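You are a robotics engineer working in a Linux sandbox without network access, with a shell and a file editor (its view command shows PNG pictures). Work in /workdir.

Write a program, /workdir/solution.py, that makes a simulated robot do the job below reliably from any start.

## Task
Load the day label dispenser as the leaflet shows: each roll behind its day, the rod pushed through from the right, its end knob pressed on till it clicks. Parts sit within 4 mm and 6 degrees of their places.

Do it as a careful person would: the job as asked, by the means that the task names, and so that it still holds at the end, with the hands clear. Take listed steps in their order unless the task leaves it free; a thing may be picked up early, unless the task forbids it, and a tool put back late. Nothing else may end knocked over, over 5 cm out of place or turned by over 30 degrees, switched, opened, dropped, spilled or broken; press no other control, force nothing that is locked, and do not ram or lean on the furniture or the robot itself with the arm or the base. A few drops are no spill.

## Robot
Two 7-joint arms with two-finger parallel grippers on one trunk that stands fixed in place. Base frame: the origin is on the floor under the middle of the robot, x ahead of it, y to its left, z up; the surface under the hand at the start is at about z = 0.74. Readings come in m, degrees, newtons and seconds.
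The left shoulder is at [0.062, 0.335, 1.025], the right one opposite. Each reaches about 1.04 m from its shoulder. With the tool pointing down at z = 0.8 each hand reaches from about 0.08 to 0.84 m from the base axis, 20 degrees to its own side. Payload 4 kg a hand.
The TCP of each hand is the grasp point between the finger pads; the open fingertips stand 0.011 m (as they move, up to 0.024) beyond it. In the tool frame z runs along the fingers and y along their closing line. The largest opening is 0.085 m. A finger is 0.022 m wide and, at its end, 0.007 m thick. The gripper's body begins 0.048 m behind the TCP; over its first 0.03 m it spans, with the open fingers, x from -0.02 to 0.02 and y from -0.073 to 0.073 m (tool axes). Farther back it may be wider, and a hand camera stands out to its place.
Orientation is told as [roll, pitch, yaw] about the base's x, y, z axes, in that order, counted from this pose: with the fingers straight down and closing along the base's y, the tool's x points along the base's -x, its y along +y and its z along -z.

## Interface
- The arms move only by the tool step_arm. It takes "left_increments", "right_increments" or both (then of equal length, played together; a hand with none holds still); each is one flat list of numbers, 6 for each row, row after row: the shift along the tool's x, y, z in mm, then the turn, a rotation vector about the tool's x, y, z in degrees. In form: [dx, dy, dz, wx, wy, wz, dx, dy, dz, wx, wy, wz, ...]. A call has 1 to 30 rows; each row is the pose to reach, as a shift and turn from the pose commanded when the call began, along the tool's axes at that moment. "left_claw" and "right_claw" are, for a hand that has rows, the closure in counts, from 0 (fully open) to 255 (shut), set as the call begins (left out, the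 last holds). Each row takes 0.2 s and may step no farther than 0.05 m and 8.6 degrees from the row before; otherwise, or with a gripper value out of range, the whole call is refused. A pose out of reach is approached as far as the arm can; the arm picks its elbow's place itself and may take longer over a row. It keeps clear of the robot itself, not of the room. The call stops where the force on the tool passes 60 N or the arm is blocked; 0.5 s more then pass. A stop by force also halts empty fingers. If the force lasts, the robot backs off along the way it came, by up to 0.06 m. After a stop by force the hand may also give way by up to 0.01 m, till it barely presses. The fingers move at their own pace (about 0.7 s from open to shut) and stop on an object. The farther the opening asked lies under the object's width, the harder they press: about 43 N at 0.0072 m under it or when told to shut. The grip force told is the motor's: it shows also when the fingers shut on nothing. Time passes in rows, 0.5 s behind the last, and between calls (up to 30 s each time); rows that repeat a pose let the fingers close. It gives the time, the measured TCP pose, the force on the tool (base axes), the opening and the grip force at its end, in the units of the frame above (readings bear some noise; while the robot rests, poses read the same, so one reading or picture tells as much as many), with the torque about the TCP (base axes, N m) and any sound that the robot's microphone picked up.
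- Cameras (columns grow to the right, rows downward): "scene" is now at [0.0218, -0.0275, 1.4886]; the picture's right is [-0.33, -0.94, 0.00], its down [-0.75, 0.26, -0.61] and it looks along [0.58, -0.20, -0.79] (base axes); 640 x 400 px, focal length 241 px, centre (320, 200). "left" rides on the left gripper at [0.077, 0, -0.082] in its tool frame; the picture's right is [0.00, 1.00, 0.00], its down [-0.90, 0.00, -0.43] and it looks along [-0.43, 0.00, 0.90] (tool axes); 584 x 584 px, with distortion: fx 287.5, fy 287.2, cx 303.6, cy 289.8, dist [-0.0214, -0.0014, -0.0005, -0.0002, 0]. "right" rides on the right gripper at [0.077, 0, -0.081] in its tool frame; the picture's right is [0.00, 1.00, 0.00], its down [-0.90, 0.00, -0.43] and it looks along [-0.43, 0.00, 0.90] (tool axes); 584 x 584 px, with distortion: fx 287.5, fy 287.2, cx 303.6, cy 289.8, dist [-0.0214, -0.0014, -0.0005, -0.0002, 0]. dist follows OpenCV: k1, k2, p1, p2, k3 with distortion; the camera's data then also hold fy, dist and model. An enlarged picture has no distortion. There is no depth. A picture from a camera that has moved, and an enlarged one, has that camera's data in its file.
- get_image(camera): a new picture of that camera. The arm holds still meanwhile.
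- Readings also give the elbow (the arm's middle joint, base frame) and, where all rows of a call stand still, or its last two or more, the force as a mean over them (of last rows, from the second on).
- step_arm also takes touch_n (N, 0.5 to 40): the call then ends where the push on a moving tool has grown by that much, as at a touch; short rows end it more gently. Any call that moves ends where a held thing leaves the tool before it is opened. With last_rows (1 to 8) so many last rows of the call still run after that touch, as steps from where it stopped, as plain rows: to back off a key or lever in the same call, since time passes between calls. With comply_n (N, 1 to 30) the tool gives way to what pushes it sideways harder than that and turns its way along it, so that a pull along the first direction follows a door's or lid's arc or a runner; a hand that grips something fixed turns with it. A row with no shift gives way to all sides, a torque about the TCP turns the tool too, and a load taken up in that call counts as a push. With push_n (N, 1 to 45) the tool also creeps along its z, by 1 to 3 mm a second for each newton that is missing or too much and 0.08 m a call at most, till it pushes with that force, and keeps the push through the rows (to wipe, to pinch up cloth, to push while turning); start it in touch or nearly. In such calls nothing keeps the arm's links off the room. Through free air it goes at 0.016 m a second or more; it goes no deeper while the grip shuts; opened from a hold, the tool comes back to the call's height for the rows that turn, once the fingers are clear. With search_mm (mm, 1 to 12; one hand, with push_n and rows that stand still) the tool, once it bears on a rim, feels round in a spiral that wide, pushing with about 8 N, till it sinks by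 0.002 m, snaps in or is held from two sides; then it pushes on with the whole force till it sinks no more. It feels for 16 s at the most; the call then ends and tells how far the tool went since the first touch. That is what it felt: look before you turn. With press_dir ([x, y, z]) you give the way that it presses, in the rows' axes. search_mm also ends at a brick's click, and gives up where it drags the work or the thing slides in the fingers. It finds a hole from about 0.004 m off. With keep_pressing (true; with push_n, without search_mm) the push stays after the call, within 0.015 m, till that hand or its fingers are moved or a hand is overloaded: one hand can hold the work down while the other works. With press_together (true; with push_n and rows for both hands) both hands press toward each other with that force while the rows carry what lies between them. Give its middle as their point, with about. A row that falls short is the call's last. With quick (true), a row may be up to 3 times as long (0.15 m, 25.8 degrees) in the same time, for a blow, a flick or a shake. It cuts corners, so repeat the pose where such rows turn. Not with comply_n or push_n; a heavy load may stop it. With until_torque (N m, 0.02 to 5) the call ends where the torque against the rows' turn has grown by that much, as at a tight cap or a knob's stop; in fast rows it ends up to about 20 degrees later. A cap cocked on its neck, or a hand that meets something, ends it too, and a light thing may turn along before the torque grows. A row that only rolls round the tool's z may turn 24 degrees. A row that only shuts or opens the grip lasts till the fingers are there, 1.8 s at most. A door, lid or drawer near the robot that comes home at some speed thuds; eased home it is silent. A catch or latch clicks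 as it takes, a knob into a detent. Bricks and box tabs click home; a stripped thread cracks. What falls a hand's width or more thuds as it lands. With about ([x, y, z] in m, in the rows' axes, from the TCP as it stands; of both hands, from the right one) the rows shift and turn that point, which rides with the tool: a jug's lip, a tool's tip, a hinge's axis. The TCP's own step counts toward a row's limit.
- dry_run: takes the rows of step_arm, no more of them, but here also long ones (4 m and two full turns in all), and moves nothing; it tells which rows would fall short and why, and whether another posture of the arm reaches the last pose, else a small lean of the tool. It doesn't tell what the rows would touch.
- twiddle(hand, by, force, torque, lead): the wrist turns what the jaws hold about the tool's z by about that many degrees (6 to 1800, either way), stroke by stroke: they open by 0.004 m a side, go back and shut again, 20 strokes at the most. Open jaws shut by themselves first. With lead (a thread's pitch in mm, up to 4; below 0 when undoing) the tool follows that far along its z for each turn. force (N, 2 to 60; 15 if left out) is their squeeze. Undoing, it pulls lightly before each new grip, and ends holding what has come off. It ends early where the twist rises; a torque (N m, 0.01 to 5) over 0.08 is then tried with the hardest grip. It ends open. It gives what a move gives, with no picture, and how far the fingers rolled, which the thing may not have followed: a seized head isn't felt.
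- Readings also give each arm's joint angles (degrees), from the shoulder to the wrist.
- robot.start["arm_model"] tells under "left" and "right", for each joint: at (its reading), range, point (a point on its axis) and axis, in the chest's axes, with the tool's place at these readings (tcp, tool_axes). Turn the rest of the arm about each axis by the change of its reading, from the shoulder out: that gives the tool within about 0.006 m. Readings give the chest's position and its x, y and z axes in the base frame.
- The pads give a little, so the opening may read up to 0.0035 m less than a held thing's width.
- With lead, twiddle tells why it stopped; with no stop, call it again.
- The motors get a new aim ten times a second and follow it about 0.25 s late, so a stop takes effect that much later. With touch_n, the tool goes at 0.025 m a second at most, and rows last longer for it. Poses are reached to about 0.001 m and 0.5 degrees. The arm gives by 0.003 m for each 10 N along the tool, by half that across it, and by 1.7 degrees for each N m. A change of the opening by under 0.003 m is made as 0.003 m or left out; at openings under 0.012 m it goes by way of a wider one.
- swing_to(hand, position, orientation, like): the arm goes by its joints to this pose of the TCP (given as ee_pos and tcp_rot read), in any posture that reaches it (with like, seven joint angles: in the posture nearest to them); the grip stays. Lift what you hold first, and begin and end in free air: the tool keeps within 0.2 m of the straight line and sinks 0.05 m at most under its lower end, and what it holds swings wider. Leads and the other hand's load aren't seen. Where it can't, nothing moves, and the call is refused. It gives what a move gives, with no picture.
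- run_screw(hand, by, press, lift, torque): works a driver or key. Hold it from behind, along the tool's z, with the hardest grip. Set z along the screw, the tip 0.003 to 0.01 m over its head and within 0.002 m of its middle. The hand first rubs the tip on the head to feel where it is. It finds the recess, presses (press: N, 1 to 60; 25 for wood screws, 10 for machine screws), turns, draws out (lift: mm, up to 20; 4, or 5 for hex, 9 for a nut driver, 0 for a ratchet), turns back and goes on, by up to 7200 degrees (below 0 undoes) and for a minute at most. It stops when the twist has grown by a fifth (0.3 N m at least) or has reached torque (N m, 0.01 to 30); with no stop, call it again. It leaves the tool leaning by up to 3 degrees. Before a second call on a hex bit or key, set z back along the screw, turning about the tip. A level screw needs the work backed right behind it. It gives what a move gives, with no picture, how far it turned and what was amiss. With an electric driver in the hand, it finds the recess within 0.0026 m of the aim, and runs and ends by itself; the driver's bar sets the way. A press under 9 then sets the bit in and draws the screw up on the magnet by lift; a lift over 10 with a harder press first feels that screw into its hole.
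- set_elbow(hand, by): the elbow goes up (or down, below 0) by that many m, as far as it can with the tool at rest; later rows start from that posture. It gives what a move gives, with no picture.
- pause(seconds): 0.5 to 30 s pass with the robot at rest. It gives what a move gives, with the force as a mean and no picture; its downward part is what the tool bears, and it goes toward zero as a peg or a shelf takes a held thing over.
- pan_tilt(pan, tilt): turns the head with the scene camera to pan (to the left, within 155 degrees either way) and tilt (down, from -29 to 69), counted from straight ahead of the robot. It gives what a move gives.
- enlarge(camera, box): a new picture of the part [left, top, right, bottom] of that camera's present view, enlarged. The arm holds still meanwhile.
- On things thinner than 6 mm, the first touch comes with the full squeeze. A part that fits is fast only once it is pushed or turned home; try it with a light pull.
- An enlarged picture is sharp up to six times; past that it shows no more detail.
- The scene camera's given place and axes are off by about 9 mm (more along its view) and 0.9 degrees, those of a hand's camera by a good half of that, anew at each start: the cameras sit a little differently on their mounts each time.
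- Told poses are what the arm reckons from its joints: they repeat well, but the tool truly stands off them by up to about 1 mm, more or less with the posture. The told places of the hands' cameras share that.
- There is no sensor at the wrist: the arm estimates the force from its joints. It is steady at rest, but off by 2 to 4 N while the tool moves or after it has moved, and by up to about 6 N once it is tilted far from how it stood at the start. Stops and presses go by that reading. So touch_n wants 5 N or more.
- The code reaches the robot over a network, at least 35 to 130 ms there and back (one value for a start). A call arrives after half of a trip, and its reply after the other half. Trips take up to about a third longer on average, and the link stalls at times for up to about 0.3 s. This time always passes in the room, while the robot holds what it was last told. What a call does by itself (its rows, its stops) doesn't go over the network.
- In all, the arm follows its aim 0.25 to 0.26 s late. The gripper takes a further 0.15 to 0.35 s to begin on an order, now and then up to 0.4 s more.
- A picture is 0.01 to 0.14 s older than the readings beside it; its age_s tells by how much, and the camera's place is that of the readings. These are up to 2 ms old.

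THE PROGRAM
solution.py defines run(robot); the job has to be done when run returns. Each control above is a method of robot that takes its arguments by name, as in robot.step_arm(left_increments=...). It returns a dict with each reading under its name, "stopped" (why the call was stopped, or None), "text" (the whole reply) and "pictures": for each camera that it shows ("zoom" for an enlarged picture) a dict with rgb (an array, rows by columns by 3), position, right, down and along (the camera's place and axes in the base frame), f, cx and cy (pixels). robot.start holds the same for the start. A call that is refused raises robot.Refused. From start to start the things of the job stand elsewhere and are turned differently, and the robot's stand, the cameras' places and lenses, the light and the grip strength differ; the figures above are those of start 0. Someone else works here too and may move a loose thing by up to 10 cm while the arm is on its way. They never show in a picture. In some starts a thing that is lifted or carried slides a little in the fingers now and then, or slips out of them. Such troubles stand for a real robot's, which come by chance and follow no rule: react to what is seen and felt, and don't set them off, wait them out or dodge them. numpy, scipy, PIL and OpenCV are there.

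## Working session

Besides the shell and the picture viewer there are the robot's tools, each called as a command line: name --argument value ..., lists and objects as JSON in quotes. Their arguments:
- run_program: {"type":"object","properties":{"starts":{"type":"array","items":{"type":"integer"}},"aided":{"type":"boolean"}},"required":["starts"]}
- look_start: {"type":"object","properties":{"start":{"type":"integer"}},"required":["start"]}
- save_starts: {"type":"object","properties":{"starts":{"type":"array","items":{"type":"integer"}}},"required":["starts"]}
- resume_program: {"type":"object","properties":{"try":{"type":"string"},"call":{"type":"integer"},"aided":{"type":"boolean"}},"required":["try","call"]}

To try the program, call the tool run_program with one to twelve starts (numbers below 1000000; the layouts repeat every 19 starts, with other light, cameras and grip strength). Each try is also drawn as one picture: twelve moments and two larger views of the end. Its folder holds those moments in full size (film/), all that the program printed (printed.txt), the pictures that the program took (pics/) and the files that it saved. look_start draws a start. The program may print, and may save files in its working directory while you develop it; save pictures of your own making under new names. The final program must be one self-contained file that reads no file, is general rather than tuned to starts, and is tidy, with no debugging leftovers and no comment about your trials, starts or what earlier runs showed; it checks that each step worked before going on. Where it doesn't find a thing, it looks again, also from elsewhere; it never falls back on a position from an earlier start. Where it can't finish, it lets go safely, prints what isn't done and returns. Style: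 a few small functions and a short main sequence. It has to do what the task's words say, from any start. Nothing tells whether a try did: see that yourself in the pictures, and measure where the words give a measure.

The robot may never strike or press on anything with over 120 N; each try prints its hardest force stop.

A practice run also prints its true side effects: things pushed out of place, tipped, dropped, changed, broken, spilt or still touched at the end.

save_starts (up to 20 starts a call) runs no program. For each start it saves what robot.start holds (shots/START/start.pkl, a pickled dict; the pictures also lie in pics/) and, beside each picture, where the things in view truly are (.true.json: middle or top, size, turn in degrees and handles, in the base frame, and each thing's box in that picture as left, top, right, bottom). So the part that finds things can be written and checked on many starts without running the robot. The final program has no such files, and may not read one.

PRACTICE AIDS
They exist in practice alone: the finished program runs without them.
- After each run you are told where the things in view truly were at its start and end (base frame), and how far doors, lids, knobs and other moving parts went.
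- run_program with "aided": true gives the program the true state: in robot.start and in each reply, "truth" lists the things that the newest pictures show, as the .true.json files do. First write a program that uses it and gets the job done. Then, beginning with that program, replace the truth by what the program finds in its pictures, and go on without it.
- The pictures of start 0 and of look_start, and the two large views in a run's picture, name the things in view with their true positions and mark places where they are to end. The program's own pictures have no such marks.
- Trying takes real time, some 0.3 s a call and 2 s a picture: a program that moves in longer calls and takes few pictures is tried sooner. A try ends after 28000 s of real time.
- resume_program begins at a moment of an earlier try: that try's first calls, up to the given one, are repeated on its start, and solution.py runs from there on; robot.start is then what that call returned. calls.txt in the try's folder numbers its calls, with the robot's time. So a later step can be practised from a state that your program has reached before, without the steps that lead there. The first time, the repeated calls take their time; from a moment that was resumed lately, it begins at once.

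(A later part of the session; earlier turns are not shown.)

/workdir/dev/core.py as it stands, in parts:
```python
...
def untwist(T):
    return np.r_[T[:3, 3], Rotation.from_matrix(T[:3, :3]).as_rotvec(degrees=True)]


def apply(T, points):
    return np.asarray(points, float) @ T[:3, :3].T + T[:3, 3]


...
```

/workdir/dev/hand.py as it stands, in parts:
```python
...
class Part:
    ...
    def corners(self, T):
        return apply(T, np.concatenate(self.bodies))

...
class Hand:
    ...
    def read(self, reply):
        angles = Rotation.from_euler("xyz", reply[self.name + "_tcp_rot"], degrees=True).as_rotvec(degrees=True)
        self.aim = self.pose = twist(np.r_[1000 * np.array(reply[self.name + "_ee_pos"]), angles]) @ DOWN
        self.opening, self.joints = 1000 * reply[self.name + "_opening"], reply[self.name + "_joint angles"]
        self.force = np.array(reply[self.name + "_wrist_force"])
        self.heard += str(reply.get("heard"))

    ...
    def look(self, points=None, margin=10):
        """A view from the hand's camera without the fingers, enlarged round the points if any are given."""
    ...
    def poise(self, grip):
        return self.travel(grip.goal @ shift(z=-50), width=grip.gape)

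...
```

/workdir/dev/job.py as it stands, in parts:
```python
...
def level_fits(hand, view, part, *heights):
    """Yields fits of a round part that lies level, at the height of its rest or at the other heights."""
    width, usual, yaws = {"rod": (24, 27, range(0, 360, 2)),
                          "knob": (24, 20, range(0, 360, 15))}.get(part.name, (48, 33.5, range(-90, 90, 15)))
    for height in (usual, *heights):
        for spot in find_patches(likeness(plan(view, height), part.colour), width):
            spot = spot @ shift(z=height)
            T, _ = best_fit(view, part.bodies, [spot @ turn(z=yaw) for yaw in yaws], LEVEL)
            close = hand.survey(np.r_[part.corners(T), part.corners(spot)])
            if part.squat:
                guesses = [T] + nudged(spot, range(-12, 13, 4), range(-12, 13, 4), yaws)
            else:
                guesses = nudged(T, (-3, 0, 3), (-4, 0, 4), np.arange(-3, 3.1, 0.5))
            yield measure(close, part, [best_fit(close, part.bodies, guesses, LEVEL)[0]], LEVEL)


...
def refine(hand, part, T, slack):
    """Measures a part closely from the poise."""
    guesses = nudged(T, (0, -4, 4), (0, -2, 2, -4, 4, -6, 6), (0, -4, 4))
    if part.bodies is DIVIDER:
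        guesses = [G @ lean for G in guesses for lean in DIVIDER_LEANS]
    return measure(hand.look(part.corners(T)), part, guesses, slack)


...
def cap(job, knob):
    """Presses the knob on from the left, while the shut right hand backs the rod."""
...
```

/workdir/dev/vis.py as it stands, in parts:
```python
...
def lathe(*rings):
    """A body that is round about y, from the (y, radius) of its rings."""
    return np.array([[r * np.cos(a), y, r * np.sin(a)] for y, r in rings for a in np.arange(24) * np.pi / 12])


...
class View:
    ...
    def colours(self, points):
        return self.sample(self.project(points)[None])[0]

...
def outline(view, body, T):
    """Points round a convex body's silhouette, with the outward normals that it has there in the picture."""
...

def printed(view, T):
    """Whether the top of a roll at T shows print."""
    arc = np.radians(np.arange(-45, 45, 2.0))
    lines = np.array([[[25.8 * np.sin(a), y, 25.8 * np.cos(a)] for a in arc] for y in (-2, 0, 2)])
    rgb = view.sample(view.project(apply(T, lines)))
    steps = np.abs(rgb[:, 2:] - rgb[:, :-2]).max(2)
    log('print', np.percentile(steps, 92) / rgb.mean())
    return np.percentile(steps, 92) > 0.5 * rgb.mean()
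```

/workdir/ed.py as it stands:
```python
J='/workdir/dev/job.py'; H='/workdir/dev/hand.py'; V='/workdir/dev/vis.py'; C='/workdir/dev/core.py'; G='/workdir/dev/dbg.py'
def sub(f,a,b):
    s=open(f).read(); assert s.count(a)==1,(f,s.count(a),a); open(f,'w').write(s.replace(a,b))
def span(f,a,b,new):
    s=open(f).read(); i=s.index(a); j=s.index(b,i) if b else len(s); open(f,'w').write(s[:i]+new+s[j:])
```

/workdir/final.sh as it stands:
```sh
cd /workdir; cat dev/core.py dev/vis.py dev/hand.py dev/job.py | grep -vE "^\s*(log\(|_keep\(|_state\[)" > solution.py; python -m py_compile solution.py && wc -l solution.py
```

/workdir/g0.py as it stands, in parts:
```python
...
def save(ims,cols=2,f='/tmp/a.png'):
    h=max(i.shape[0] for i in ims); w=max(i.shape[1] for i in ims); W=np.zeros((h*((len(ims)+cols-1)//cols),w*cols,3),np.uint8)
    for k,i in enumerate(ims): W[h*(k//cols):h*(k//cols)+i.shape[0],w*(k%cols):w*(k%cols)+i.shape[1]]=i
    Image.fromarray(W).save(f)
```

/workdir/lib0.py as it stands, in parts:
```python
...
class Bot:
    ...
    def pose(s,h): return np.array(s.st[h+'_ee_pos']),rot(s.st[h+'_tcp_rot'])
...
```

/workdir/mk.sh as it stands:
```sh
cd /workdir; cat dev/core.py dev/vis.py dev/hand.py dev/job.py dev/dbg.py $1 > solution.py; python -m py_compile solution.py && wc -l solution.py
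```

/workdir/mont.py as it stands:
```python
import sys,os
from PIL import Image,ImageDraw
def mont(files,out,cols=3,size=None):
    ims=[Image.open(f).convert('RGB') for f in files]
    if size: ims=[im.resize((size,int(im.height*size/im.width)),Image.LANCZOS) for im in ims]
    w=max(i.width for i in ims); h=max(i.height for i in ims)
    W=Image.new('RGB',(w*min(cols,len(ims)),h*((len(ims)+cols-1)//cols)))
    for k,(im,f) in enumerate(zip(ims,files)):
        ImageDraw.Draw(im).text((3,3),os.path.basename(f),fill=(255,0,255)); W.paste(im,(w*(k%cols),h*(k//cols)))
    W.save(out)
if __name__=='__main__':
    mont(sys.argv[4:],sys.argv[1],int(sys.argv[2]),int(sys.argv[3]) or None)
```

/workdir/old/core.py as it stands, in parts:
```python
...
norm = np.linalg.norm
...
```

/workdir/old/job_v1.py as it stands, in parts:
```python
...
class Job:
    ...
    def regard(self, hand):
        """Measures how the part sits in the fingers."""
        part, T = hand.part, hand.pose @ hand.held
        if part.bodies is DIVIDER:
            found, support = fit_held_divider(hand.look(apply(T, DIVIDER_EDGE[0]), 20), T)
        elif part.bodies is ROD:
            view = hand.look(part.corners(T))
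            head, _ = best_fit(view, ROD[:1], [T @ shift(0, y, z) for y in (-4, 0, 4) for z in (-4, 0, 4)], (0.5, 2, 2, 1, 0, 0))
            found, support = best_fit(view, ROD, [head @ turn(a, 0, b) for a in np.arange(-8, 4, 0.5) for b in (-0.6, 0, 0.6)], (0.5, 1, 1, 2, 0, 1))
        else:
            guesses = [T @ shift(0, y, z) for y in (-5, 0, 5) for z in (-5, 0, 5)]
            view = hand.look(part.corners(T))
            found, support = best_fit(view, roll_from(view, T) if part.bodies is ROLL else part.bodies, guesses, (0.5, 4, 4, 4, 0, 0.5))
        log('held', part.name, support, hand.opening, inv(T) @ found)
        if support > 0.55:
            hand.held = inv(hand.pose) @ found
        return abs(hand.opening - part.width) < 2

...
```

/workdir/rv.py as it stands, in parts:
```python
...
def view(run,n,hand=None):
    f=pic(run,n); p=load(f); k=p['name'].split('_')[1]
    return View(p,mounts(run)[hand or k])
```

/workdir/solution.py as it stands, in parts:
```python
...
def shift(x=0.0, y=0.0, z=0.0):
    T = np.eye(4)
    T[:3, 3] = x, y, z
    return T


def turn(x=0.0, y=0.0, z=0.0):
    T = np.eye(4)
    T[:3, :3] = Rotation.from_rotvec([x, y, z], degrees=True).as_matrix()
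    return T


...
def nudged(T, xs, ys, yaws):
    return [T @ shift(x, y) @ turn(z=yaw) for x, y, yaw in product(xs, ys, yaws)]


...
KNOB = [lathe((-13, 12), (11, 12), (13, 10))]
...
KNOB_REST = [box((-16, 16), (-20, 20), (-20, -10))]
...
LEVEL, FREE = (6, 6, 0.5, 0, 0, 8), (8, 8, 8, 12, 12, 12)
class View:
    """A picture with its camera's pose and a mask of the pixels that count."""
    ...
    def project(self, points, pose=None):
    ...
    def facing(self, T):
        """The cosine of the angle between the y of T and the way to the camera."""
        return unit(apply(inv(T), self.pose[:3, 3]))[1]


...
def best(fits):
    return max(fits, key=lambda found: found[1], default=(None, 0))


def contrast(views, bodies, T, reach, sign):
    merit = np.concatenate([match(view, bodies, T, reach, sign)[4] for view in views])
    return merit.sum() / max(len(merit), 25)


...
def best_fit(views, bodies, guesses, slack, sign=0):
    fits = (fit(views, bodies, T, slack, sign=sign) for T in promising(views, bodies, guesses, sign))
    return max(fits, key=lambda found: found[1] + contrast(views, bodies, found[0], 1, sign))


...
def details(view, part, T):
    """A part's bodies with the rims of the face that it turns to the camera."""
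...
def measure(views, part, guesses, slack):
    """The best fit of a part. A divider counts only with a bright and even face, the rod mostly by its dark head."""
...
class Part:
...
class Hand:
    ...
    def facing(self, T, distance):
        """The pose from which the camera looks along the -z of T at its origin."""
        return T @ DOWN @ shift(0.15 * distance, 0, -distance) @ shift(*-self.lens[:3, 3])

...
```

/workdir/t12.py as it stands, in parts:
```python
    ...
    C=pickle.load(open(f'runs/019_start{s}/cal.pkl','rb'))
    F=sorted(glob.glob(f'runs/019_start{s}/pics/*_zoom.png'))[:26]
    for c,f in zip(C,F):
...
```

View /tmp/a.png

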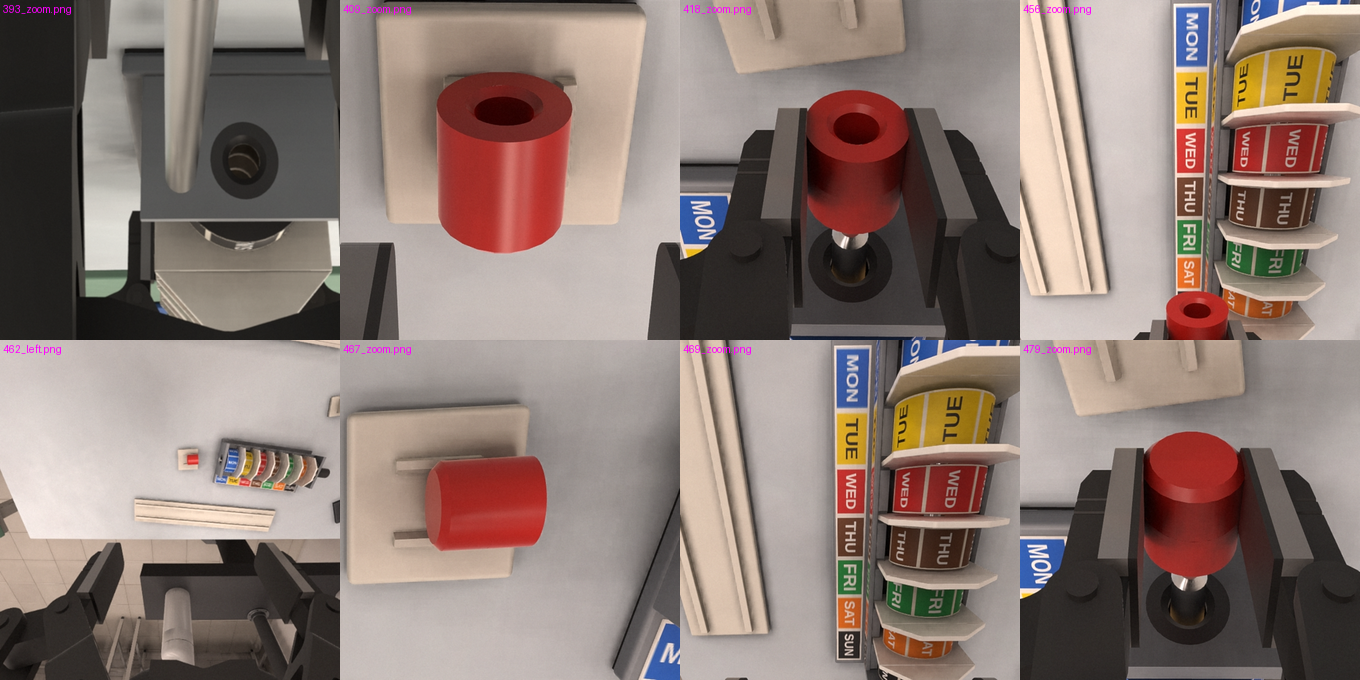

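View /tmp/b.png

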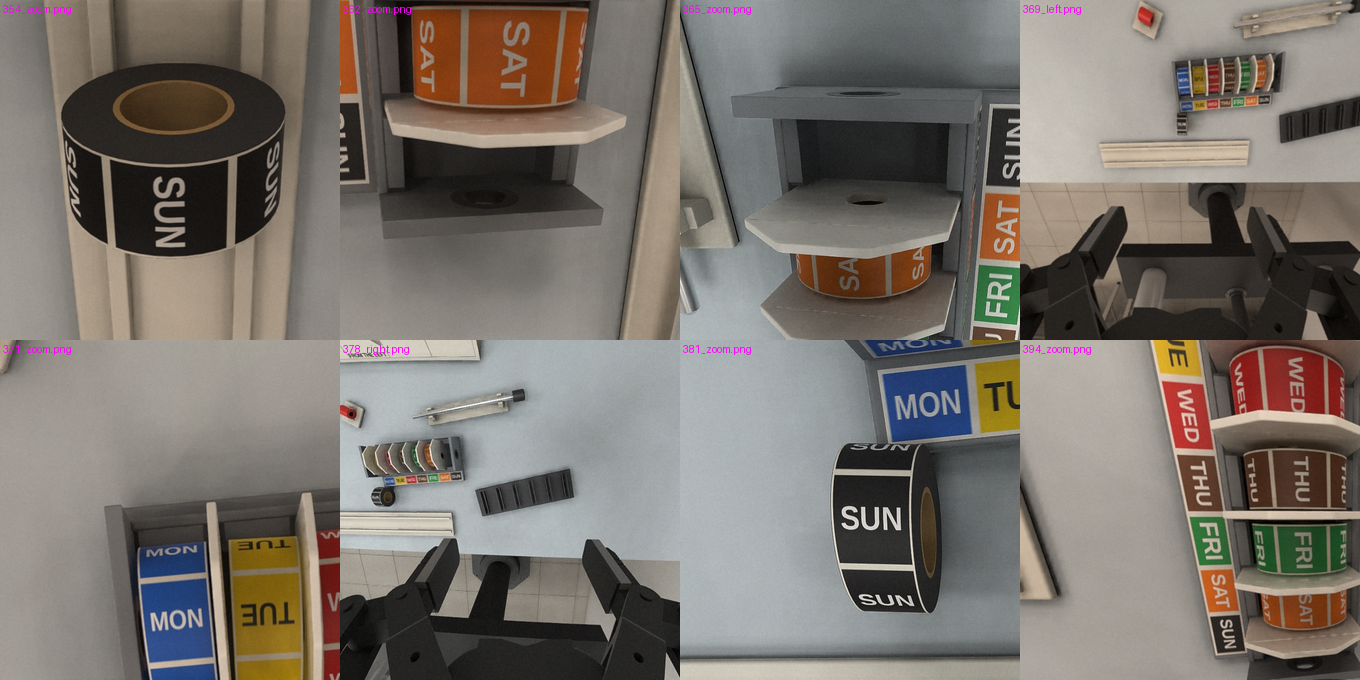

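View /tmp/c.png

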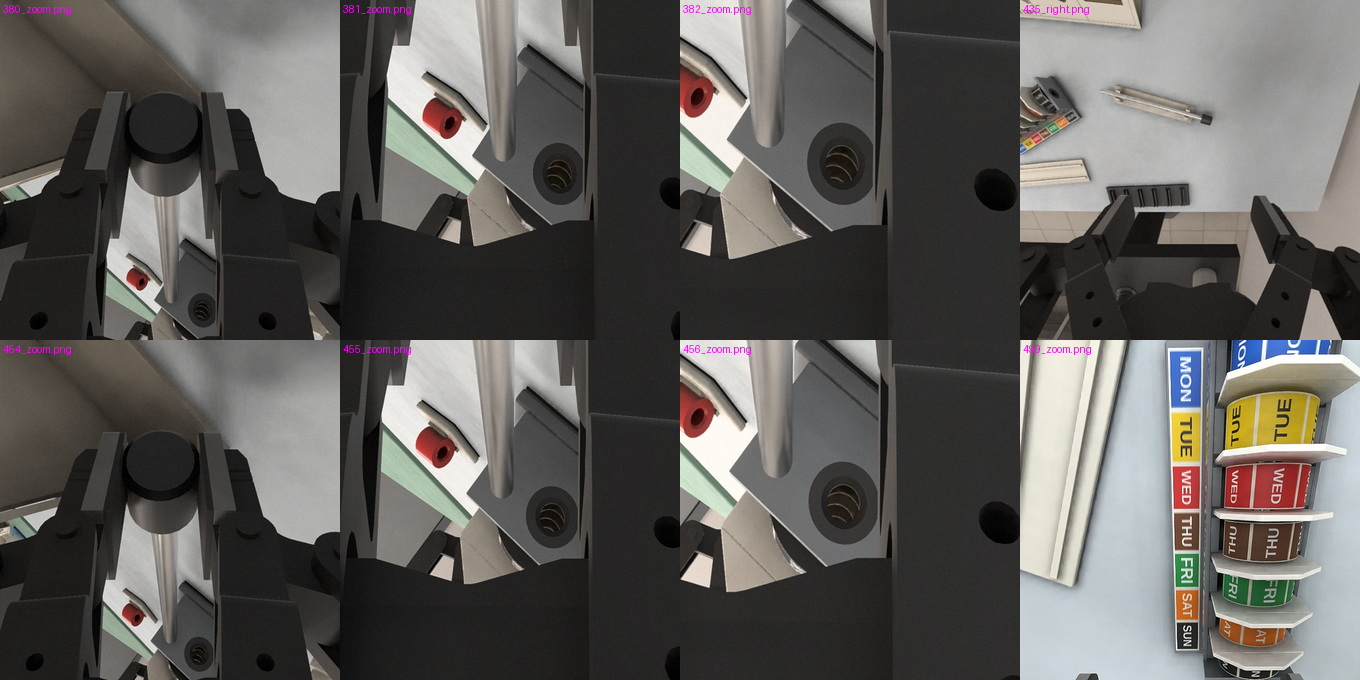

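```bash
cd /workdir; cat > kend.py <<'E'
import glob, json, os, re, sys
import numpy as np
from PIL import Image
from solution import *
KN={0:(676,178,-26),1:(728,311,-26),2:(754,254,-6),3:(537,190,-10),4:(617,224,-27),5:(563,364,-35),6:(564,305,3),7:(638,447,-36),8:(799,205,17),9:(589,398,-2),10:(571,254,-26),11:(685,414,3),12:(851,270,-26),13:(509,321,12),14:(767,171,19),15:(653,303,-20),16:(698,348,-32),17:(667,210,-34),18:(747,258,-30)}
def load(p):
    d=json.load(open(p[:-4]+".json")); d={k:(np.array(v) if isinstance(v,list) else v) for k,v in d.items()}
    d["rgb"]=np.array(Image.open(p).convert("RGB")); return View(d)
knob=Part("knob", KNOB, KNOB_REST, shift(0, 126, 38), 24, 11)
for run in sorted(glob.glob("runs/05[234]_*")):
    s=int(run.split("start")[1]); x,y,a=KN[s%19]; T0=shift(x,y,760)@turn(z=a)
    for p in sorted(glob.glob(run+"/pics/*zoom.png")):
        if int(os.path.basename(p)[:3])>130: break
        v=load(p); uv=v.project(T0[None,:3,3])[0]
        if v.f[0]>1200 and np.abs(uv-v.centre).max()<90 and norm(v.pose[:3,3]-T0[:3,3])>300:
            out=[]
            for end in (0,180):
                G=best_fit(v,KNOB,nudged(T0@turn(z=end),range(-12,13,3),range(-12,13,3),[0]),LEVEL)[0]
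                if end: G=first@turn(z=180)
                T,sup=measure(v,knob,[G],LEVEL)
                if not end: first=T
                out.append((round(sup,2),round(contrast(v,details(v,knob,T),T,1,0),2)))
            print(s,os.path.basename(p)[:3],"cos %.2f"%v.facing(T0),*["%.2f/%.2f"%o for o in out], "" if out[0][0]>out[1][0] else "WRONG")
E
python kend.py
```

```text
(no output)
```

```bash
cd /workdir; cat runs/054_start2001/pics/$(ls runs/054_start2001/pics | grep zoom.json | sed -n 36p) | tr -d ' \n' | cut -c1-600; echo; ls runs/054_start2001/pics/*.png | xargs -n1 basename | sed 's/_zoom.png//' | sed -n 20,46p | tr '\n' ' '
```

```text
{"position":[0.5359,0.1168,0.9717],"right":[-0.1376,-0.9905,-0.0009],"down":[-0.8942,0.1238,0.4302],"along":[-0.426,0.0601,-0.9028],"f":435.1,"cx":272.6,"cy":438.1,"age_s":0.11}

054 057 059 061 064_right.png 065 067_right.png 068 072_left.png 073 074 075 076 078 079 080 081 084_left.png 085 087 090 097 098 100 115 117 119 
```

```bash
cd /workdir; for n in 084_left 085_zoom; do tr -d ' \n' < runs/054_start2001/pics/$n.json | cut -c1-260; echo; done; sed -i 's/v.f\[0\]>1200 and np.abs(uv-v.centre).max()<90/v.f[0]>1500 and np.abs(uv-v.size\/2).max()<90/' kend.py; python kend.py
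```

```text
{"position":[0.6829,0.3409,1.1801],"right":[-0.0036,-1.0,0.0035],"down":[-0.9006,0.0048,0.4346],"along":[-0.4346,-0.0016,-0.9006],"f":287.5,"cx":303.6,"cy":289.8,"fy":287.2,"dist":[-0.0214,-0.0014,-0.0005,-0.0002,0],"model":"radial","age_s":0.095}

{"position":[0.6828,0.3407,1.1802],"right":[-0.0037,-1.0,0.0032],"down":[-0.9008,0.0047,0.4341],"along":[-0.4341,-0.0013,-0.9009],"f":1740.8,"cx":107.1,"cy":600.7,"age_s":0.094}

1007 083 cos 0.02 0.97/0.40 0.86/0.38 
1008 083 cos 0.02 1.00/0.44 0.92/0.40 
1009 083 cos 0.15 0.97/0.37 0.91/0.35 
1010 084 cos 0.21 0.86/0.32 0.73/0.26 
1011 077 cos -0.32 0.88/0.39 0.60/0.28 
1011 087 cos -0.01 1.00/0.47 0.85/0.43 
1012 085 cos 0.29 0.85/0.32 0.65/0.27 
1013 086 cos 0.06 1.00/0.45 0.91/0.44 
1014 084 cos 0.02 1.00/0.47 0.88/0.41 
1015 082 cos 0.11 0.97/0.39 0.82/0.36 
1016 089 cos 0.02 1.00/0.48 0.88/0.43 
1017 084 cos 0.14 0.97/0.39 0.65/0.36 
1018 088 cos -0.04 1.00/0.43 0.91/0.40 
1019 083 cos 0.03 1.00/0.47 0.90/0.43 
1020 077 cos -0.31 0.94/0.39 0.82/0.28 
1020 087 cos -0.11 0.97/0.42 0.93/0.38 
1021 082 cos 0.18 1.00/0.39 0.78/0.34 
1022 080 cos 0.17 0.97/0.38 0.91/0.35 
1023 077 cos -0.02 1.00/0.45 0.90/0.41 
1024 089 cos 0.10 0.96/0.39 0.78/0.36 
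1025 087 cos -0.15 0.99/0.32 0.88/0.27 
2000 092 cos 0.28 0.86/0.34 0.63/0.28 
2000 097 cos -0.50 0.88/0.39 0.73/0.39 
2000 104 cos 0.16 0.97/0.38 0.91/0.36 
2001 085 cos 0.07 0.93/0.45 0.86/0.42 
2002 083 cos 0.03 1.00/0.48 0.86/0.44 
2003 083 cos 0.11 0.99/0.41 0.73/0.38 
2004 086 cos 0.01 0.92/0.41 0.88/0.39 
2005 082 cos 0.14 0.97/0.39 0.61/0.36 
2006 086 cos -0.03 1.00/0.47 0.91/0.43 
2007 080 cos 0.03 0.99/0.46 0.92/0.41 
2008 084 cos -0.11 0.97/0.43 0.88/0.40 
2009 077 cos 0.18 1.00/0.38 0.84/0.34 
2010 082 cos 0.16 1.00/0.40 0.91/0.37 
2011 080 cos -0.02 1.00/0.43 0.91/0.40 
```

```bash
cd /workdir; cp solution.py final_31of31.py; python - <<'E'
from ed import *
sub(J,"""            yield measure(close, part, [best_fit(close, part.bodies, guesses, LEVEL)[0]], LEVEL)
""","""            T, _ = best_fit(close, part.bodies, guesses, LEVEL)
            ends = [T, T @ turn(z=180)] if part.bodies is KNOB else [T]
            yield best(measure(close, part, [end], LEVEL) for end in ends)
""")
E
grep -n -A24 "^def push_through" dev/job.py; grep -n -A18 "^def thread" dev/job.py; grep -n -A10 "def feed" dev/hand.py; sh mk.sh
```

```text
534:def push_through(hand, seat, bush):
535-    """Feeds the rod in, steering its tip about the bush where it catches; draws it out again if it doesn't go home."""
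536-    way = bush[:3, 1]
537-    outside = hand.holding(shift(*-248 * way) @ seat)
538-    hand.move(outside, step=10)
539-    short = 228 + hand.feed(shift(*-228 * way) @ seat, way, 1.5)
540-    for x, z in HOPS:
541-        inside = max(240 - short, 60)
542-        steered = bush @ turn(x=np.degrees(z / inside), z=np.degrees(x / inside)) @ inv(bush)
543-        if x or z:
544-            hand.move(hand.holding(steered @ shift(*-(short + 9) * way) @ seat), step=5)
545-        short = hand.feed(steered @ seat, way, 4)
546-        log('rod', (x, z), short)
547-        if short < 2:
548-            hand.move(shift(*14 * way) @ hand.pose, step=2, touch_n=6)
549-            log('home', inv(seat) @ hand.carried())
550-            hand.release()
551-            return True
552-    hand.move(outside, step=10)
553-    return False
554-
555-
556-def thread(job, rod):
557-    """Pushes the rod through from the right, while the left hand holds the dispenser."""
558-    hand = pick(job, rod)
556:def thread(job, rod):
557-    """Pushes the rod through from the right, while the left hand holds the dispenser."""
558-    hand = pick(job, rod)
559-    standoff = shift(*job.base[:3, :3] @ [24, -270, 10])
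560-    lane = standoff @ job.base @ rod.seat
561-    there = hand.travel(hand.holding(standoff @ seat_for(job, hand, lane)))
562-    if not (there and hold_case(job, job.left, 113) and regard(job, hand)):
563-        return False
564-    expected = job.base @ shift(0, -113, 38)
565-    guesses = [expected @ shift(x, 0, z) for x in range(-9, 10, 3) for z in range(-6, 7, 3)]
566-    bush, support = best_fit(hand.survey(apply(expected, BUSH[0]), 15), BUSH, guesses, (3, 0, 3, 0, 0, 0), 1)
567-    log('bush', support, inv(expected) @ bush)
568-    return support >= 0.6 and push_through(hand, shift(*(bush - expected)[:3, 3]) @ seat_for(job, hand, lane), bush)
569-
570-
571-def pinch(job, way, distance):
572-    """Moves the left hand along the way, and the right hand against it."""
573-    rows = {hand.name + "_increments": [*map(float, way @ hand.pose[:3, :3] * hand.side * distance), 0, 0, 0]
574-            for hand in job.hands}
347:    def feed(self, T, way, step):
348-        """Pushes the held part along the way to T for as long as it keeps going; gives how far short it stays."""
349-        before, short = np.inf, (T - self.carried())[:3, 3] @ way
350-        while 0.7 < short < before - 1.5:
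351-            self.move(self.holding(T), step=step, touch_n=7)
352-            before, short = short, (T - self.carried())[:3, 3] @ way
353-        return short
354-
355-
356-class Job:
357-    """The hands, the parts, and what is known of their places; base is the dispenser's pose."""
1686 solution.py
```

run_program --starts '[2011,1012,2001]' --aided false

```text
start 2011: the program ran to its end; ended at 634 s after 416 calls; force stops 0; side effects: none; picture: runs/055_start2011/film.png
truly, at the start (base frame, m): label dispenser middle [0.668, 0.119, 0.768], turned -65.0 degrees; roll divider middle [0.426, -0.046, 0.786], turned -87.0 degrees; roll divider middle [0.428, -0.088, 0.786], turned -87.0 degrees; roll divider middle [0.43, -0.13, 0.786], turned -87.0 degrees; roll divider middle [0.432, -0.172, 0.786], turned -87.0 degrees; roll divider middle [0.434, -0.214, 0.786], turned -87.0 degrees; roll divider middle [0.436, -0.256, 0.786], turned -87.0 degrees; monday label roll middle [0.5, 0.22, 0.773], turned -88.0 degrees; tuesday label roll middle [0.515, 0.053, 0.773], turned -88.0 degrees; wednesday label roll middle [0.485, 0.388, 0.773], turned -88.0 degrees; thursday label roll middle [0.51, 0.109, 0.773], turned -88.0 degrees; friday label roll middle [0.49, 0.332, 0.773], turned -88.0 degrees; saturday label roll middle [0.505, 0.164, 0.773], turned -88.0 degrees; sunday label roll middle [0.495, 0.276, 0.773], turned -88.0 degrees; dispenser rod middle [0.693, -0.201, 0.767], turned 165.0 degrees; end knob middle [0.698, 0.349, 0.76], turned -32.0 degrees
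truly, at the end (base frame, m): label dispenser middle [0.667, 0.121, 0.768], turned -65.0 degrees; roll divider middle [0.642, 0.195, 0.788], turned -65.0 degrees; roll divider middle [0.656, 0.167, 0.788], turned -65.0 degrees; roll divider middle [0.669, 0.139, 0.788], turned -65.0 degrees; roll divider middle [0.683, 0.111, 0.788], turned -65.0 degrees; roll divider middle [0.695, 0.083, 0.788], turned -65.0 degrees; roll divider middle [0.708, 0.054, 0.788], turned -65.0 degrees; monday label roll middle [0.637, 0.209, 0.775], turned -157.0 degrees; tuesday label roll middle [0.651, 0.181, 0.776], turned -155.0 degrees; wednesday label roll middle [0.664, 0.154, 0.776], turned -155.0 degrees; thursday label roll middle [0.678, 0.125, 0.776], turned -155.0 degrees; friday label roll middle [0.689, 0.097, 0.776], turned -155.0 degrees; saturday label roll middle [0.702, 0.069, 0.775], turned -157.0 degrees; sunday label roll middle [0.717, 0.042, 0.776], turned -155.0 degrees; dispenser rod middle [0.679, 0.12, 0.777], turned -155.0 degrees; end knob middle [0.622, 0.241, 0.777], turned 25.0 degrees

start 1012: the program ran to its end; ended at 687 s after 415 calls; force stops 0; side effects: none; picture: runs/055_start1012/film.png
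truly, at the start (base frame, m): label dispenser middle [0.589, 0.197, 0.768], turned -87.0 degrees; roll divider middle [0.511, -0.097, 0.786], turned -99.0 degrees; roll divider middle [0.504, -0.138, 0.786], turned -99.0 degrees; roll divider middle [0.497, -0.18, 0.786], turned -99.0 degrees; roll divider middle [0.491, -0.221, 0.786], turned -99.0 degrees; roll divider middle [0.484, -0.263, 0.786], turned -99.0 degrees; roll divider middle [0.478, -0.304, 0.786], turned -99.0 degrees; monday label roll middle [0.417, 0.234, 0.773], turned 0.0 degrees; tuesday label roll middle [0.436, 0.067, 0.773], turned 0.0 degrees; wednesday label roll middle [0.397, 0.401, 0.773], turned 0.0 degrees; thursday label roll middle [0.43, 0.123, 0.773], turned 0.0 degrees; friday label roll middle [0.404, 0.345, 0.773], turned 0.0 degrees; saturday label roll middle [0.423, 0.178, 0.773], turned 0.0 degrees; sunday label roll middle [0.41, 0.29, 0.773], turned 0.0 degrees; dispenser rod middle [0.637, -0.154, 0.767], turned 162.0 degrees; end knob middle [0.563, 0.364, 0.76], turned -35.0 degrees
truly, at the end (base frame, m): label dispenser middle [0.587, 0.203, 0.768], turned -94.0 degrees; roll divider middle [0.602, 0.28, 0.788], turned -94.0 degrees; roll divider middle [0.6, 0.249, 0.788], turned -93.0 degrees; roll divider middle [0.599, 0.218, 0.788], turned -93.0 degrees; roll divider middle [0.597, 0.187, 0.788], turned -93.0 degrees; roll divider middle [0.594, 0.156, 0.788], turned -94.0 degrees; roll divider middle [0.592, 0.125, 0.788], turned -94.0 degrees; monday label roll middle [0.601, 0.295, 0.776], turned -4.0 degrees; tuesday label roll middle [0.601, 0.264, 0.776], turned -3.0 degrees; wednesday label roll middle [0.6, 0.234, 0.776], turned 176.0 degrees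; thursday label roll middle [0.599, 0.202, 0.776], turned 176.0 degrees; friday label roll middle [0.596, 0.172, 0.776], turned 178.0 degrees; saturday label roll middle [0.594, 0.14, 0.776], turned 177.0 degrees; sunday label roll middle [0.592, 0.109, 0.776], turned 176.0 degrees; dispenser rod middle [0.597, 0.196, 0.777], turned 176.0 degrees; end knob middle [0.605, 0.33, 0.777], turned -3.0 degrees

start 2001: the program ran to its end; ended at 749 s after 461 calls; force stops 0; side effects: none; picture: runs/055_start2001/film.png
truly, at the start (base frame, m): label dispenser middle [0.544, 0.114, 0.768], turned -98.0 degrees; roll divider middle [0.421, -0.147, 0.786], turned -62.0 degrees; roll divider middle [0.441, -0.184, 0.786], turned -62.0 degrees; roll divider middle [0.461, -0.221, 0.786], turned -62.0 degrees; roll divider middle [0.481, -0.258, 0.786], turned -62.0 degrees; roll divider middle [0.501, -0.295, 0.786], turned -62.0 degrees; roll divider middle [0.52, -0.332, 0.786], turned -62.0 degrees; monday label roll middle [0.405, 0.253, 0.773], turned 0.0 degrees; tuesday label roll middle [0.389, 0.086, 0.773], turned 0.0 degrees; wednesday label roll middle [0.42, 0.42, 0.773], turned 0.0 degrees; thursday label roll middle [0.394, 0.142, 0.773], turned 0.0 degrees; friday label roll middle [0.415, 0.365, 0.773], turned 0.0 degrees; saturday label roll middle [0.4, 0.197, 0.773], turned 0.0 degrees; sunday label roll middle [0.41, 0.309, 0.773], turned 0.0 degrees; dispenser rod middle [0.694, -0.117, 0.767], turned -171.0 degrees; end knob middle [0.564, 0.305, 0.76], turned 3.0 degrees
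truly, at the end (base frame, m): label dispenser middle [0.543, 0.121, 0.768], turned -97.0 degrees; roll divider middle [0.562, 0.196, 0.788], turned -97.0 degrees; roll divider middle [0.558, 0.165, 0.788], turned -97.0 degrees; roll divider middle [0.554, 0.135, 0.788], turned -97.0 degrees; roll divider middle [0.551, 0.104, 0.788], turned -97.0 degrees; roll divider middle [0.548, 0.073, 0.788], turned -97.0 degrees; roll divider middle [0.544, 0.043, 0.788], turned -97.0 degrees; monday label roll middle [0.563, 0.212, 0.775], turned 171.0 degrees; tuesday label roll middle [0.56, 0.18, 0.776], turned -6.0 degrees; wednesday label roll middle [0.555, 0.149, 0.776], turned -7.0 degrees; thursday label roll middle [0.554, 0.119, 0.776], turned 173.0 degrees; friday label roll middle [0.549, 0.088, 0.776], turned 172.0 degrees; saturday label roll middle [0.547, 0.057, 0.776], turned 174.0 degrees; sunday label roll middle [0.543, 0.026, 0.776], turned 174.0 degrees; dispenser rod middle [0.552, 0.113, 0.777], turned 173.0 degrees; end knob middle [0.567, 0.247, 0.777], turned -7.0 degrees
```

```bash
cd /workdir; for s in 2011 1012; do echo == $s; grep -E "rod|bush|home" runs/055_start$s/printed.txt | cut -c1-150 | tail -12; done; echo == 2001; grep -iE "knob" runs/055_start2001/printed.txt | cut -c1-170 | head -20; grep -n -B3 -A12 "^def level_fits" dev/job.py | head -5; grep -n -A12 "^def likeliest" dev/job.py
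```

```text
== 2011
== 1012
== 2001
104-                part.pose, part.astray = T, False
105-
106-
107:def level_fits(hand, view, part, *heights):
108-    """Yields fits of a round part that lies level, at the height of its rest or at the other heights."""
138:def likeliest(job, view, part, fits):
139-    """The first sure fit, or else the best, among those that no other part accounts for."""
140-    found = []
141-    for T, support in fits:
142-        log('spot', part.name, support, T)
143-        if job.vacant(T) and (part.bodies is not ROLL or colour_at(view, T) == part.colour):
144-            found.append((T, support))
145-            if support > 0.86:
146-                break
147-    return best(found)
148-
149-
150-def study(job, hand, part, T):
```

```bash
cd /workdir; ls runs/055_start2001; cat lg.py | head -20; wc runs/055_start2001/printed.txt
```

```text
calls.txt
film
film.png
log.txt
pics
printed.txt
solution.py
state069.pkl
state092.pkl
state112.pkl
state134.pkl
state154.pkl
state174.pkl
state194.pkl
state215.pkl
state235.pkl
state255.pkl
state275.pkl
state295.pkl
state315.pkl
state335.pkl
state361.pkl
state460.pkl
truth.txt
"compact log: python lg.py run lo hi"
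import sys,re
run=sys.argv[1]; lo=int(sys.argv[2]) if len(sys.argv)>2 else 0; hi=int(sys.argv[3]) if len(sys.argv)>3 else 10**6
skip=sys.argv[4].split(',') if len(sys.argv)>4 else []
def short(m):
    x=float(m[0]); return (f'{x:.0f}' if abs(x)>=3 else f'{x:.1f}').replace('-0.0','0').replace('0.0','0')
for l in open(f'runs/{run}/log.txt'):
    n,k=l.split()[:2]
    if not lo<=int(n)<=hi or k in skip or k in('mount','hop','sight','strip','face'): continue
    if k=='spot' and float(re.search(r' (\d\.\d\d) ',l)[1])<.7: continue
    l=re.sub(r'\[.*\]',lambda m:re.sub(r'-?\d+\.\d+',short,m[0]),l.rstrip())
    print(l.replace('divider','d').replace(' roll','').replace('; the commanded pose is now the measured one','')[:150])
0 0 0 runs/055_start2001/printed.txt
```

```bash
cd /workdir; for s in 2011 1012; do echo == $s; grep -E "^[0-9]+ (rod|bush|home)" runs/055_start$s/log.txt | cut -c1-130 | tail -9; done; echo == 2001; grep -iE "knob" runs/055_start2001/log.txt | cut -c1-150 | head -14
```

```text
== 2011
345 bush 1.00 [-0.35 0.00 -0.42 0.00 0.00 0.00]
349 rod [0 0] 234.5
352 rod [0 -1.30] 234.1
355 rod [0 1.30] 234.1
358 rod [-1.30 0] 234.0
362 rod [1.30 0] -0.45
363 home [0.74 5.9 -1.20 0.77 -0.28 1.17]
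== 1012
367 bush 1.00 [-0.11 0.00 0.12 0.00 0.00 0.00]
371 rod [0 0] 0.32
372 home [0.07 5.0 0.08 0.25 -0.36 0.20]
== 2001
69 spot knob 0.92 [564.9 304.8 759.5 -0.00 -0.00 -176.3]
361 choose knob False [left 24 13.6] [564.9 304.8 759.5 -0.00 -0.00 -176.3]
366 hover knob left 24 13.6 0.81 [564.1 302.2 759.9 -0.00 -0.00 -177.3] [0.88 2.5 0.40 0.00 0.00 -1.06]
368 reach knob [-0.29 0.09 0.06 -0.17 -0.10 0.18]
374 held knob 0.87 23.6 [-0.58 0.74 0.27 -0.21 0.02 0.21]
421 spot knob 1.00 [564.0 301.4 757.7 3.8 -157.4 2.9]
425 study knob 0.99 [565.0 301.4 759.6 3.9 -157.7 -0.34]
425 choose knob True [left 24 12.8] [565.0 301.4 759.6 3.9 -157.7 -0.34]
430 reach knob [-0.05 0.35 0.45 -0.01 -0.17 -0.04]
436 held knob 0.99 23.6 [-1.01 0.81 0.99 -0.91 -0.01 0.38]
460 check knob 1.00 [-0.04 2.2 0.00 -0.61 -0.00 -0.03]
```

```bash
cd /workdir; ls runs/055_start2001/pics/*.png | xargs -n1 basename | sed 's/_zoom.png//' | sed -n 34,42p | tr '\n' ' '; ls runs/055_start2011/pics/*.png | tail -9 | head -4; cat > k2.py <<'E'
exec(open("kend.py").read().split("for run in")[0])
p=sorted(glob.glob("runs/055_start2001/pics/*left.png"))
p=[q for q in p if int(os.path.basename(q)[:3])<130][-1]; n=int(os.path.basename(p)[:3])+1
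p="runs/055_start2001/pics/%03d_zoom.png"%n; v=load(p); print(p)
T0=shift(564,305,760)@turn(z=3); im=v.rgb.astype(np.uint8).copy()
for end,col in ((180,(0,0,255)),(0,(0,255,0))):
    G=best_fit(v,KNOB,nudged(T0@turn(z=end),range(-12,13,3),range(-12,13,3),[0]),LEVEL)[0]
    for e in (0,180):
        T,s=measure(v,knob,[G@turn(z=e)],LEVEL); print(end,e,round(s,2),round(contrast(v,KNOB,T,1,0),3),untwist(T).round(1))
        if not e:
            for u in v.project(apply(T,outline(v,KNOB[0],T)[0])): cv2.circle(im,tuple(u.round().astype(int)),1,col,-1)
Image.fromarray(im[140:440,140:440]).resize((600,600)).save("/tmp/k.png")
E
python k2.py; python mont.py /tmp/a.png 2 560 /tmp/k.png $(ls runs/055_start2011/pics/*.png | tail -7 | head -1)
```

```text
080 081 082 085_left.png 086 088 091 098 099 runs/055_start2011/pics/374_zoom.png
runs/055_start2011/pics/384_zoom.png
runs/055_start2011/pics/385_zoom.png
runs/055_start2011/pics/386_zoom.png
runs/055_start2001/pics/086_zoom.png
180 0 0.86 0.427 [ 565.2  294.1  759.9   -0.    -0.  -176.6]
180 180 0.92 0.453 [565.4 294.4 759.9   0.    0.    3.7]
0 0 0.92 0.453 [565.4 294.4 759.9   0.    0.    3.7]
0 180 0.86 0.427 [ 565.2  294.1  759.9   -0.    -0.  -176.6]
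```

View /tmp/a.png

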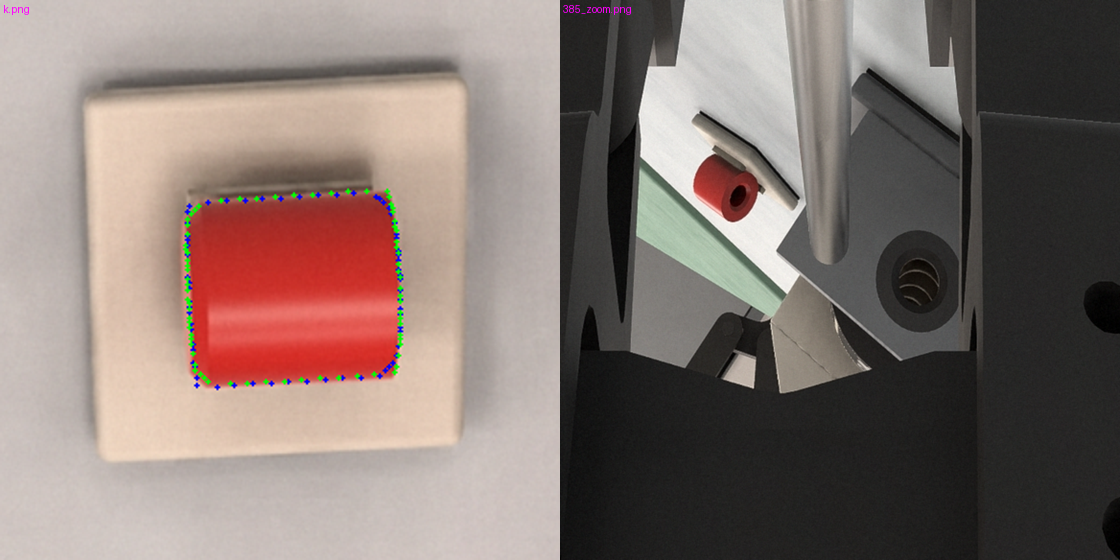

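```bash
cd /workdir; python - <<'E'
from ed import *
sub(V,'''def printed(view, T):''','''def hollow(view, T):
    """Whether a dark hole shows where a knob at T has its cap."""
    middle, rim = (np.median(view.colours(apply(T, lathe((13, radius))))[:, 0]) for radius in (2, 8.5))
    return view.facing(T) > 0.3 and middle < 0.75 * rim


def printed(view, T):''')
sub(J,'''    return measure(hand.look(part.corners(T)), part, guesses, slack)
''','''    view = hand.look(part.corners(T))
    T, support = measure(view, part, guesses, slack)
    return T, 0 if part.bodies is KNOB and hollow(view, T) else support
''')
sub(J,'''"""Measures a part closely from the poise."""''','''"""Measures a part closely from the poise; a knob that lies the other way round doesn't count."""''')
E
sh final.sh; cat > k3.py <<'E'
exec(open("kend.py").read().split("for run in")[0])
out=[]
for run in sorted(glob.glob("runs/05[2345]_*")):
    s=int(run.split("start")[1]); x,y,a=KN[s%19]; T0=shift(x,y,760)@turn(z=a)
    for p in sorted(glob.glob(run+"/pics/*zoom.png"))[-14:]:
        v=load(p); uv=v.project(T0[None,:3,3])[0]
        if np.abs(uv-v.size/2).max()<130 and norm(v.pose[:3,3]-T0[:3,3])<230 and abs(v.facing(T0))>0.35:
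            G=T0 if v.facing(T0)>0 else T0@turn(z=180)
            G=best_fit(v,KNOB,nudged(G,range(-8,9,2),range(-8,9,2),[0]),(5,5,5,0,0,4))[0]
            T,sup=measure(v,knob,[G],(4,4,4,0,0,4))
            m,r=(np.median(v.colours(apply(T, lathe((13, q))))[:, 0]) for q in (2, 8.5))
            out.append("%d:%s c%.2f s%.2f %.2f %s"%(s,os.path.basename(p)[:3],v.facing(T0),sup,m/r,"HOLLOW" if hollow(v,T) else ""))
print("; ".join(out))
E
python k3.py
```

```text
1571 solution.py
1007:413 c0.60 s0.91 1.01 ; 1008:421 c0.59 s0.94 1.01 ; 1009:400 c0.58 s0.94 1.00 ; 1010:430 c0.59 s0.94 1.01 ; 1011:431 c0.60 s0.93 1.00 ; 1012:441 c0.59 s0.94 0.99 ; 1013:406 c0.59 s0.93 1.02 ; 1014:405 c0.58 s0.94 1.00 ; 1015:414 c0.59 s0.94 1.00 ; 1016:405 c0.59 s0.94 1.02 ; 1017:405 c0.58 s0.96 1.00 ; 1018:413 c0.59 s0.96 1.02 ; 1019:409 c0.58 s0.95 1.02 ; 1020:424 c0.59 s0.94 0.99 ; 1021:427 c0.58 s0.95 1.00 ; 1022:400 c0.59 s0.94 1.02 ; 1023:402 c0.60 s0.96 1.00 ; 1024:418 c0.59 s0.95 0.99 ; 1025:425 c0.60 s0.95 0.99 ; 2000:437 c0.59 s0.94 0.99 ; 2001:409 c-0.59 s0.81 0.93 ; 2002:409 c0.58 s0.93 0.99 ; 2003:422 c0.59 s0.95 1.00 ; 2004:405 c0.58 s0.95 1.01 ; 2005:404 c0.59 s0.97 1.02 ; 2006:405 c0.59 s0.95 1.00 ; 2007:441 c0.58 s0.94 1.01 ; 2008:414 c0.59 s0.96 1.00 ; 2009:399 c0.59 s0.95 1.00 ; 2010:407 c0.58 s0.94 1.02 ; 2010:416 c0.59 s0.43 1.07 ; 2011:505 c0.58 s0.93 0.99 ; 1012:425 c0.60 s0.94 0.99 ; 2001:408 c-0.59 s0.80 0.93 ; 2011:415 c0.58 s0.94 0.99 
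```

```bash
cd /workdir; cat > k4.py <<'E'
exec(open("kend.py").read().split("for run in")[0])
T0=shift(564,305,760)@turn(z=183); v=load("runs/054_start2001/pics/409_zoom.png")
G=best_fit(v,KNOB,nudged(T0,range(-8,9,2),range(-8,9,2),[0]),(5,5,5,0,0,4))[0]
T,sup=measure(v,knob,[G],(4,4,4,0,0,4)); print(v.facing(T),untwist(T).round(1))
im=v.rgb.astype(np.uint8).copy()
for r in (2,8.5):
    P=apply(T,lathe((13,r))); print(r,np.median(v.colours(P),0))
    for u in v.project(P): cv2.circle(im,tuple(u.round().astype(int)),1,(0,255,0),-1)
Image.fromarray(im[80:480,100:500]).save("/tmp/k.png")
E
python k4.py
```

```text
0.5773088006093716 [ 556.4  296.1  768.6   -0.    -0.  -177. ]
2 [99.9292   30.546875 26.981445]
8.5 [107.34375   38.66992   34.429688]
```

View /tmp/k.png

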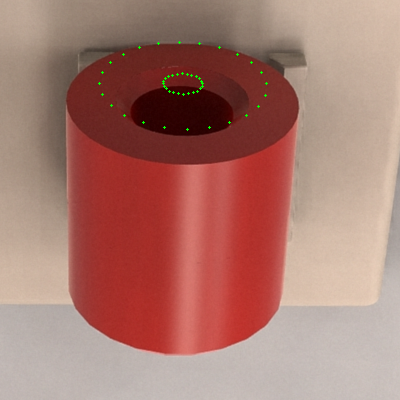

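```bash
cd /workdir; python - <<'E'
from ed import *
sub(V,'''    middle, rim = (np.median(view.colours(apply(T, lathe((13, radius))))[:, 0]) for radius in (2, 8.5))
    return view.facing(T) > 0.3 and middle < 0.75 * rim
''','''    red = view.colours(apply(T, lathe((13, 2), (13, 4), (13, 6))))[:, 0]
    return view.facing(T) > 0.3 and np.percentile(red, 10) < 0.7 * np.percentile(red, 70)
''')
E
sh final.sh; sed -i 's/m,r=(np.median.*/m,r=np.percentile(v.colours(apply(T, lathe((13, 2), (13, 4), (13, 6))))[:, 0],[10,70])/; s/out.append(.*/out.append("%d %.2f%s"%(s,m\/r," HOLLOW" if hollow(v,T) else ""))/' k3.py; python k3.py; sh mk.sh
```

```text
1571 solution.py
1007 0.97; 1008 0.95; 1009 0.98; 1010 0.97; 1011 0.96; 1012 0.97; 1013 0.98; 1014 0.97; 1015 0.98; 1016 0.98; 1017 0.96; 1018 0.97; 1019 0.97; 1020 0.97; 1021 0.97; 1022 0.96; 1023 0.96; 1024 0.97; 1025 0.96; 2000 0.98; 2001 0.43 HOLLOW; 2002 0.97; 2003 0.97; 2004 0.98; 2005 0.97; 2006 0.97; 2007 0.96; 2008 0.98; 2009 0.98; 2010 0.98; 2010 0.93; 2011 0.97; 1012 0.97; 2001 0.43 HOLLOW; 2011 0.98
1694 solution.py
```

run_program --starts '[2001]' --aided false

```text
start 2001: the program ran to its end; ended at 678 s after 407 calls; force stops 0; side effects: none; picture: runs/056_start2001/film.png
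truly, at the start (base frame, m): label dispenser middle [0.544, 0.114, 0.768], turned -98.0 degrees; roll divider middle [0.421, -0.147, 0.786], turned -62.0 degrees; roll divider middle [0.441, -0.184, 0.786], turned -62.0 degrees; roll divider middle [0.461, -0.221, 0.786], turned -62.0 degrees; roll divider middle [0.481, -0.258, 0.786], turned -62.0 degrees; roll divider middle [0.501, -0.295, 0.786], turned -62.0 degrees; roll divider middle [0.52, -0.332, 0.786], turned -62.0 degrees; monday label roll middle [0.405, 0.253, 0.773], turned 0.0 degrees; tuesday label roll middle [0.389, 0.086, 0.773], turned 0.0 degrees; wednesday label roll middle [0.42, 0.42, 0.773], turned 0.0 degrees; thursday label roll middle [0.394, 0.142, 0.773], turned 0.0 degrees; friday label roll middle [0.415, 0.365, 0.773], turned 0.0 degrees; saturday label roll middle [0.4, 0.197, 0.773], turned 0.0 degrees; sunday label roll middle [0.41, 0.309, 0.773], turned 0.0 degrees; dispenser rod middle [0.694, -0.117, 0.767], turned -171.0 degrees; end knob middle [0.564, 0.305, 0.76], turned 3.0 degrees
truly, at the end (base frame, m): label dispenser middle [0.543, 0.121, 0.768], turned -97.0 degrees; roll divider middle [0.562, 0.197, 0.788], turned -97.0 degrees; roll divider middle [0.558, 0.166, 0.788], turned -97.0 degrees; roll divider middle [0.554, 0.135, 0.788], turned -97.0 degrees; roll divider middle [0.551, 0.104, 0.788], turned -97.0 degrees; roll divider middle [0.547, 0.074, 0.788], turned -97.0 degrees; roll divider middle [0.544, 0.043, 0.788], turned -97.0 degrees; monday label roll middle [0.562, 0.213, 0.776], turned -7.0 degrees; tuesday label roll middle [0.56, 0.18, 0.775], turned 170.0 degrees; wednesday label roll middle [0.556, 0.15, 0.776], turned -8.0 degrees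; thursday label roll middle [0.554, 0.12, 0.776], turned 173.0 degrees; friday label roll middle [0.551, 0.088, 0.776], turned 173.0 degrees; saturday label roll middle [0.545, 0.058, 0.775], turned 170.0 degrees; sunday label roll middle [0.543, 0.027, 0.776], turned 172.0 degrees; dispenser rod middle [0.552, 0.114, 0.777], turned 173.0 degrees; end knob middle [0.568, 0.247, 0.777], turned -7.0 degrees
```

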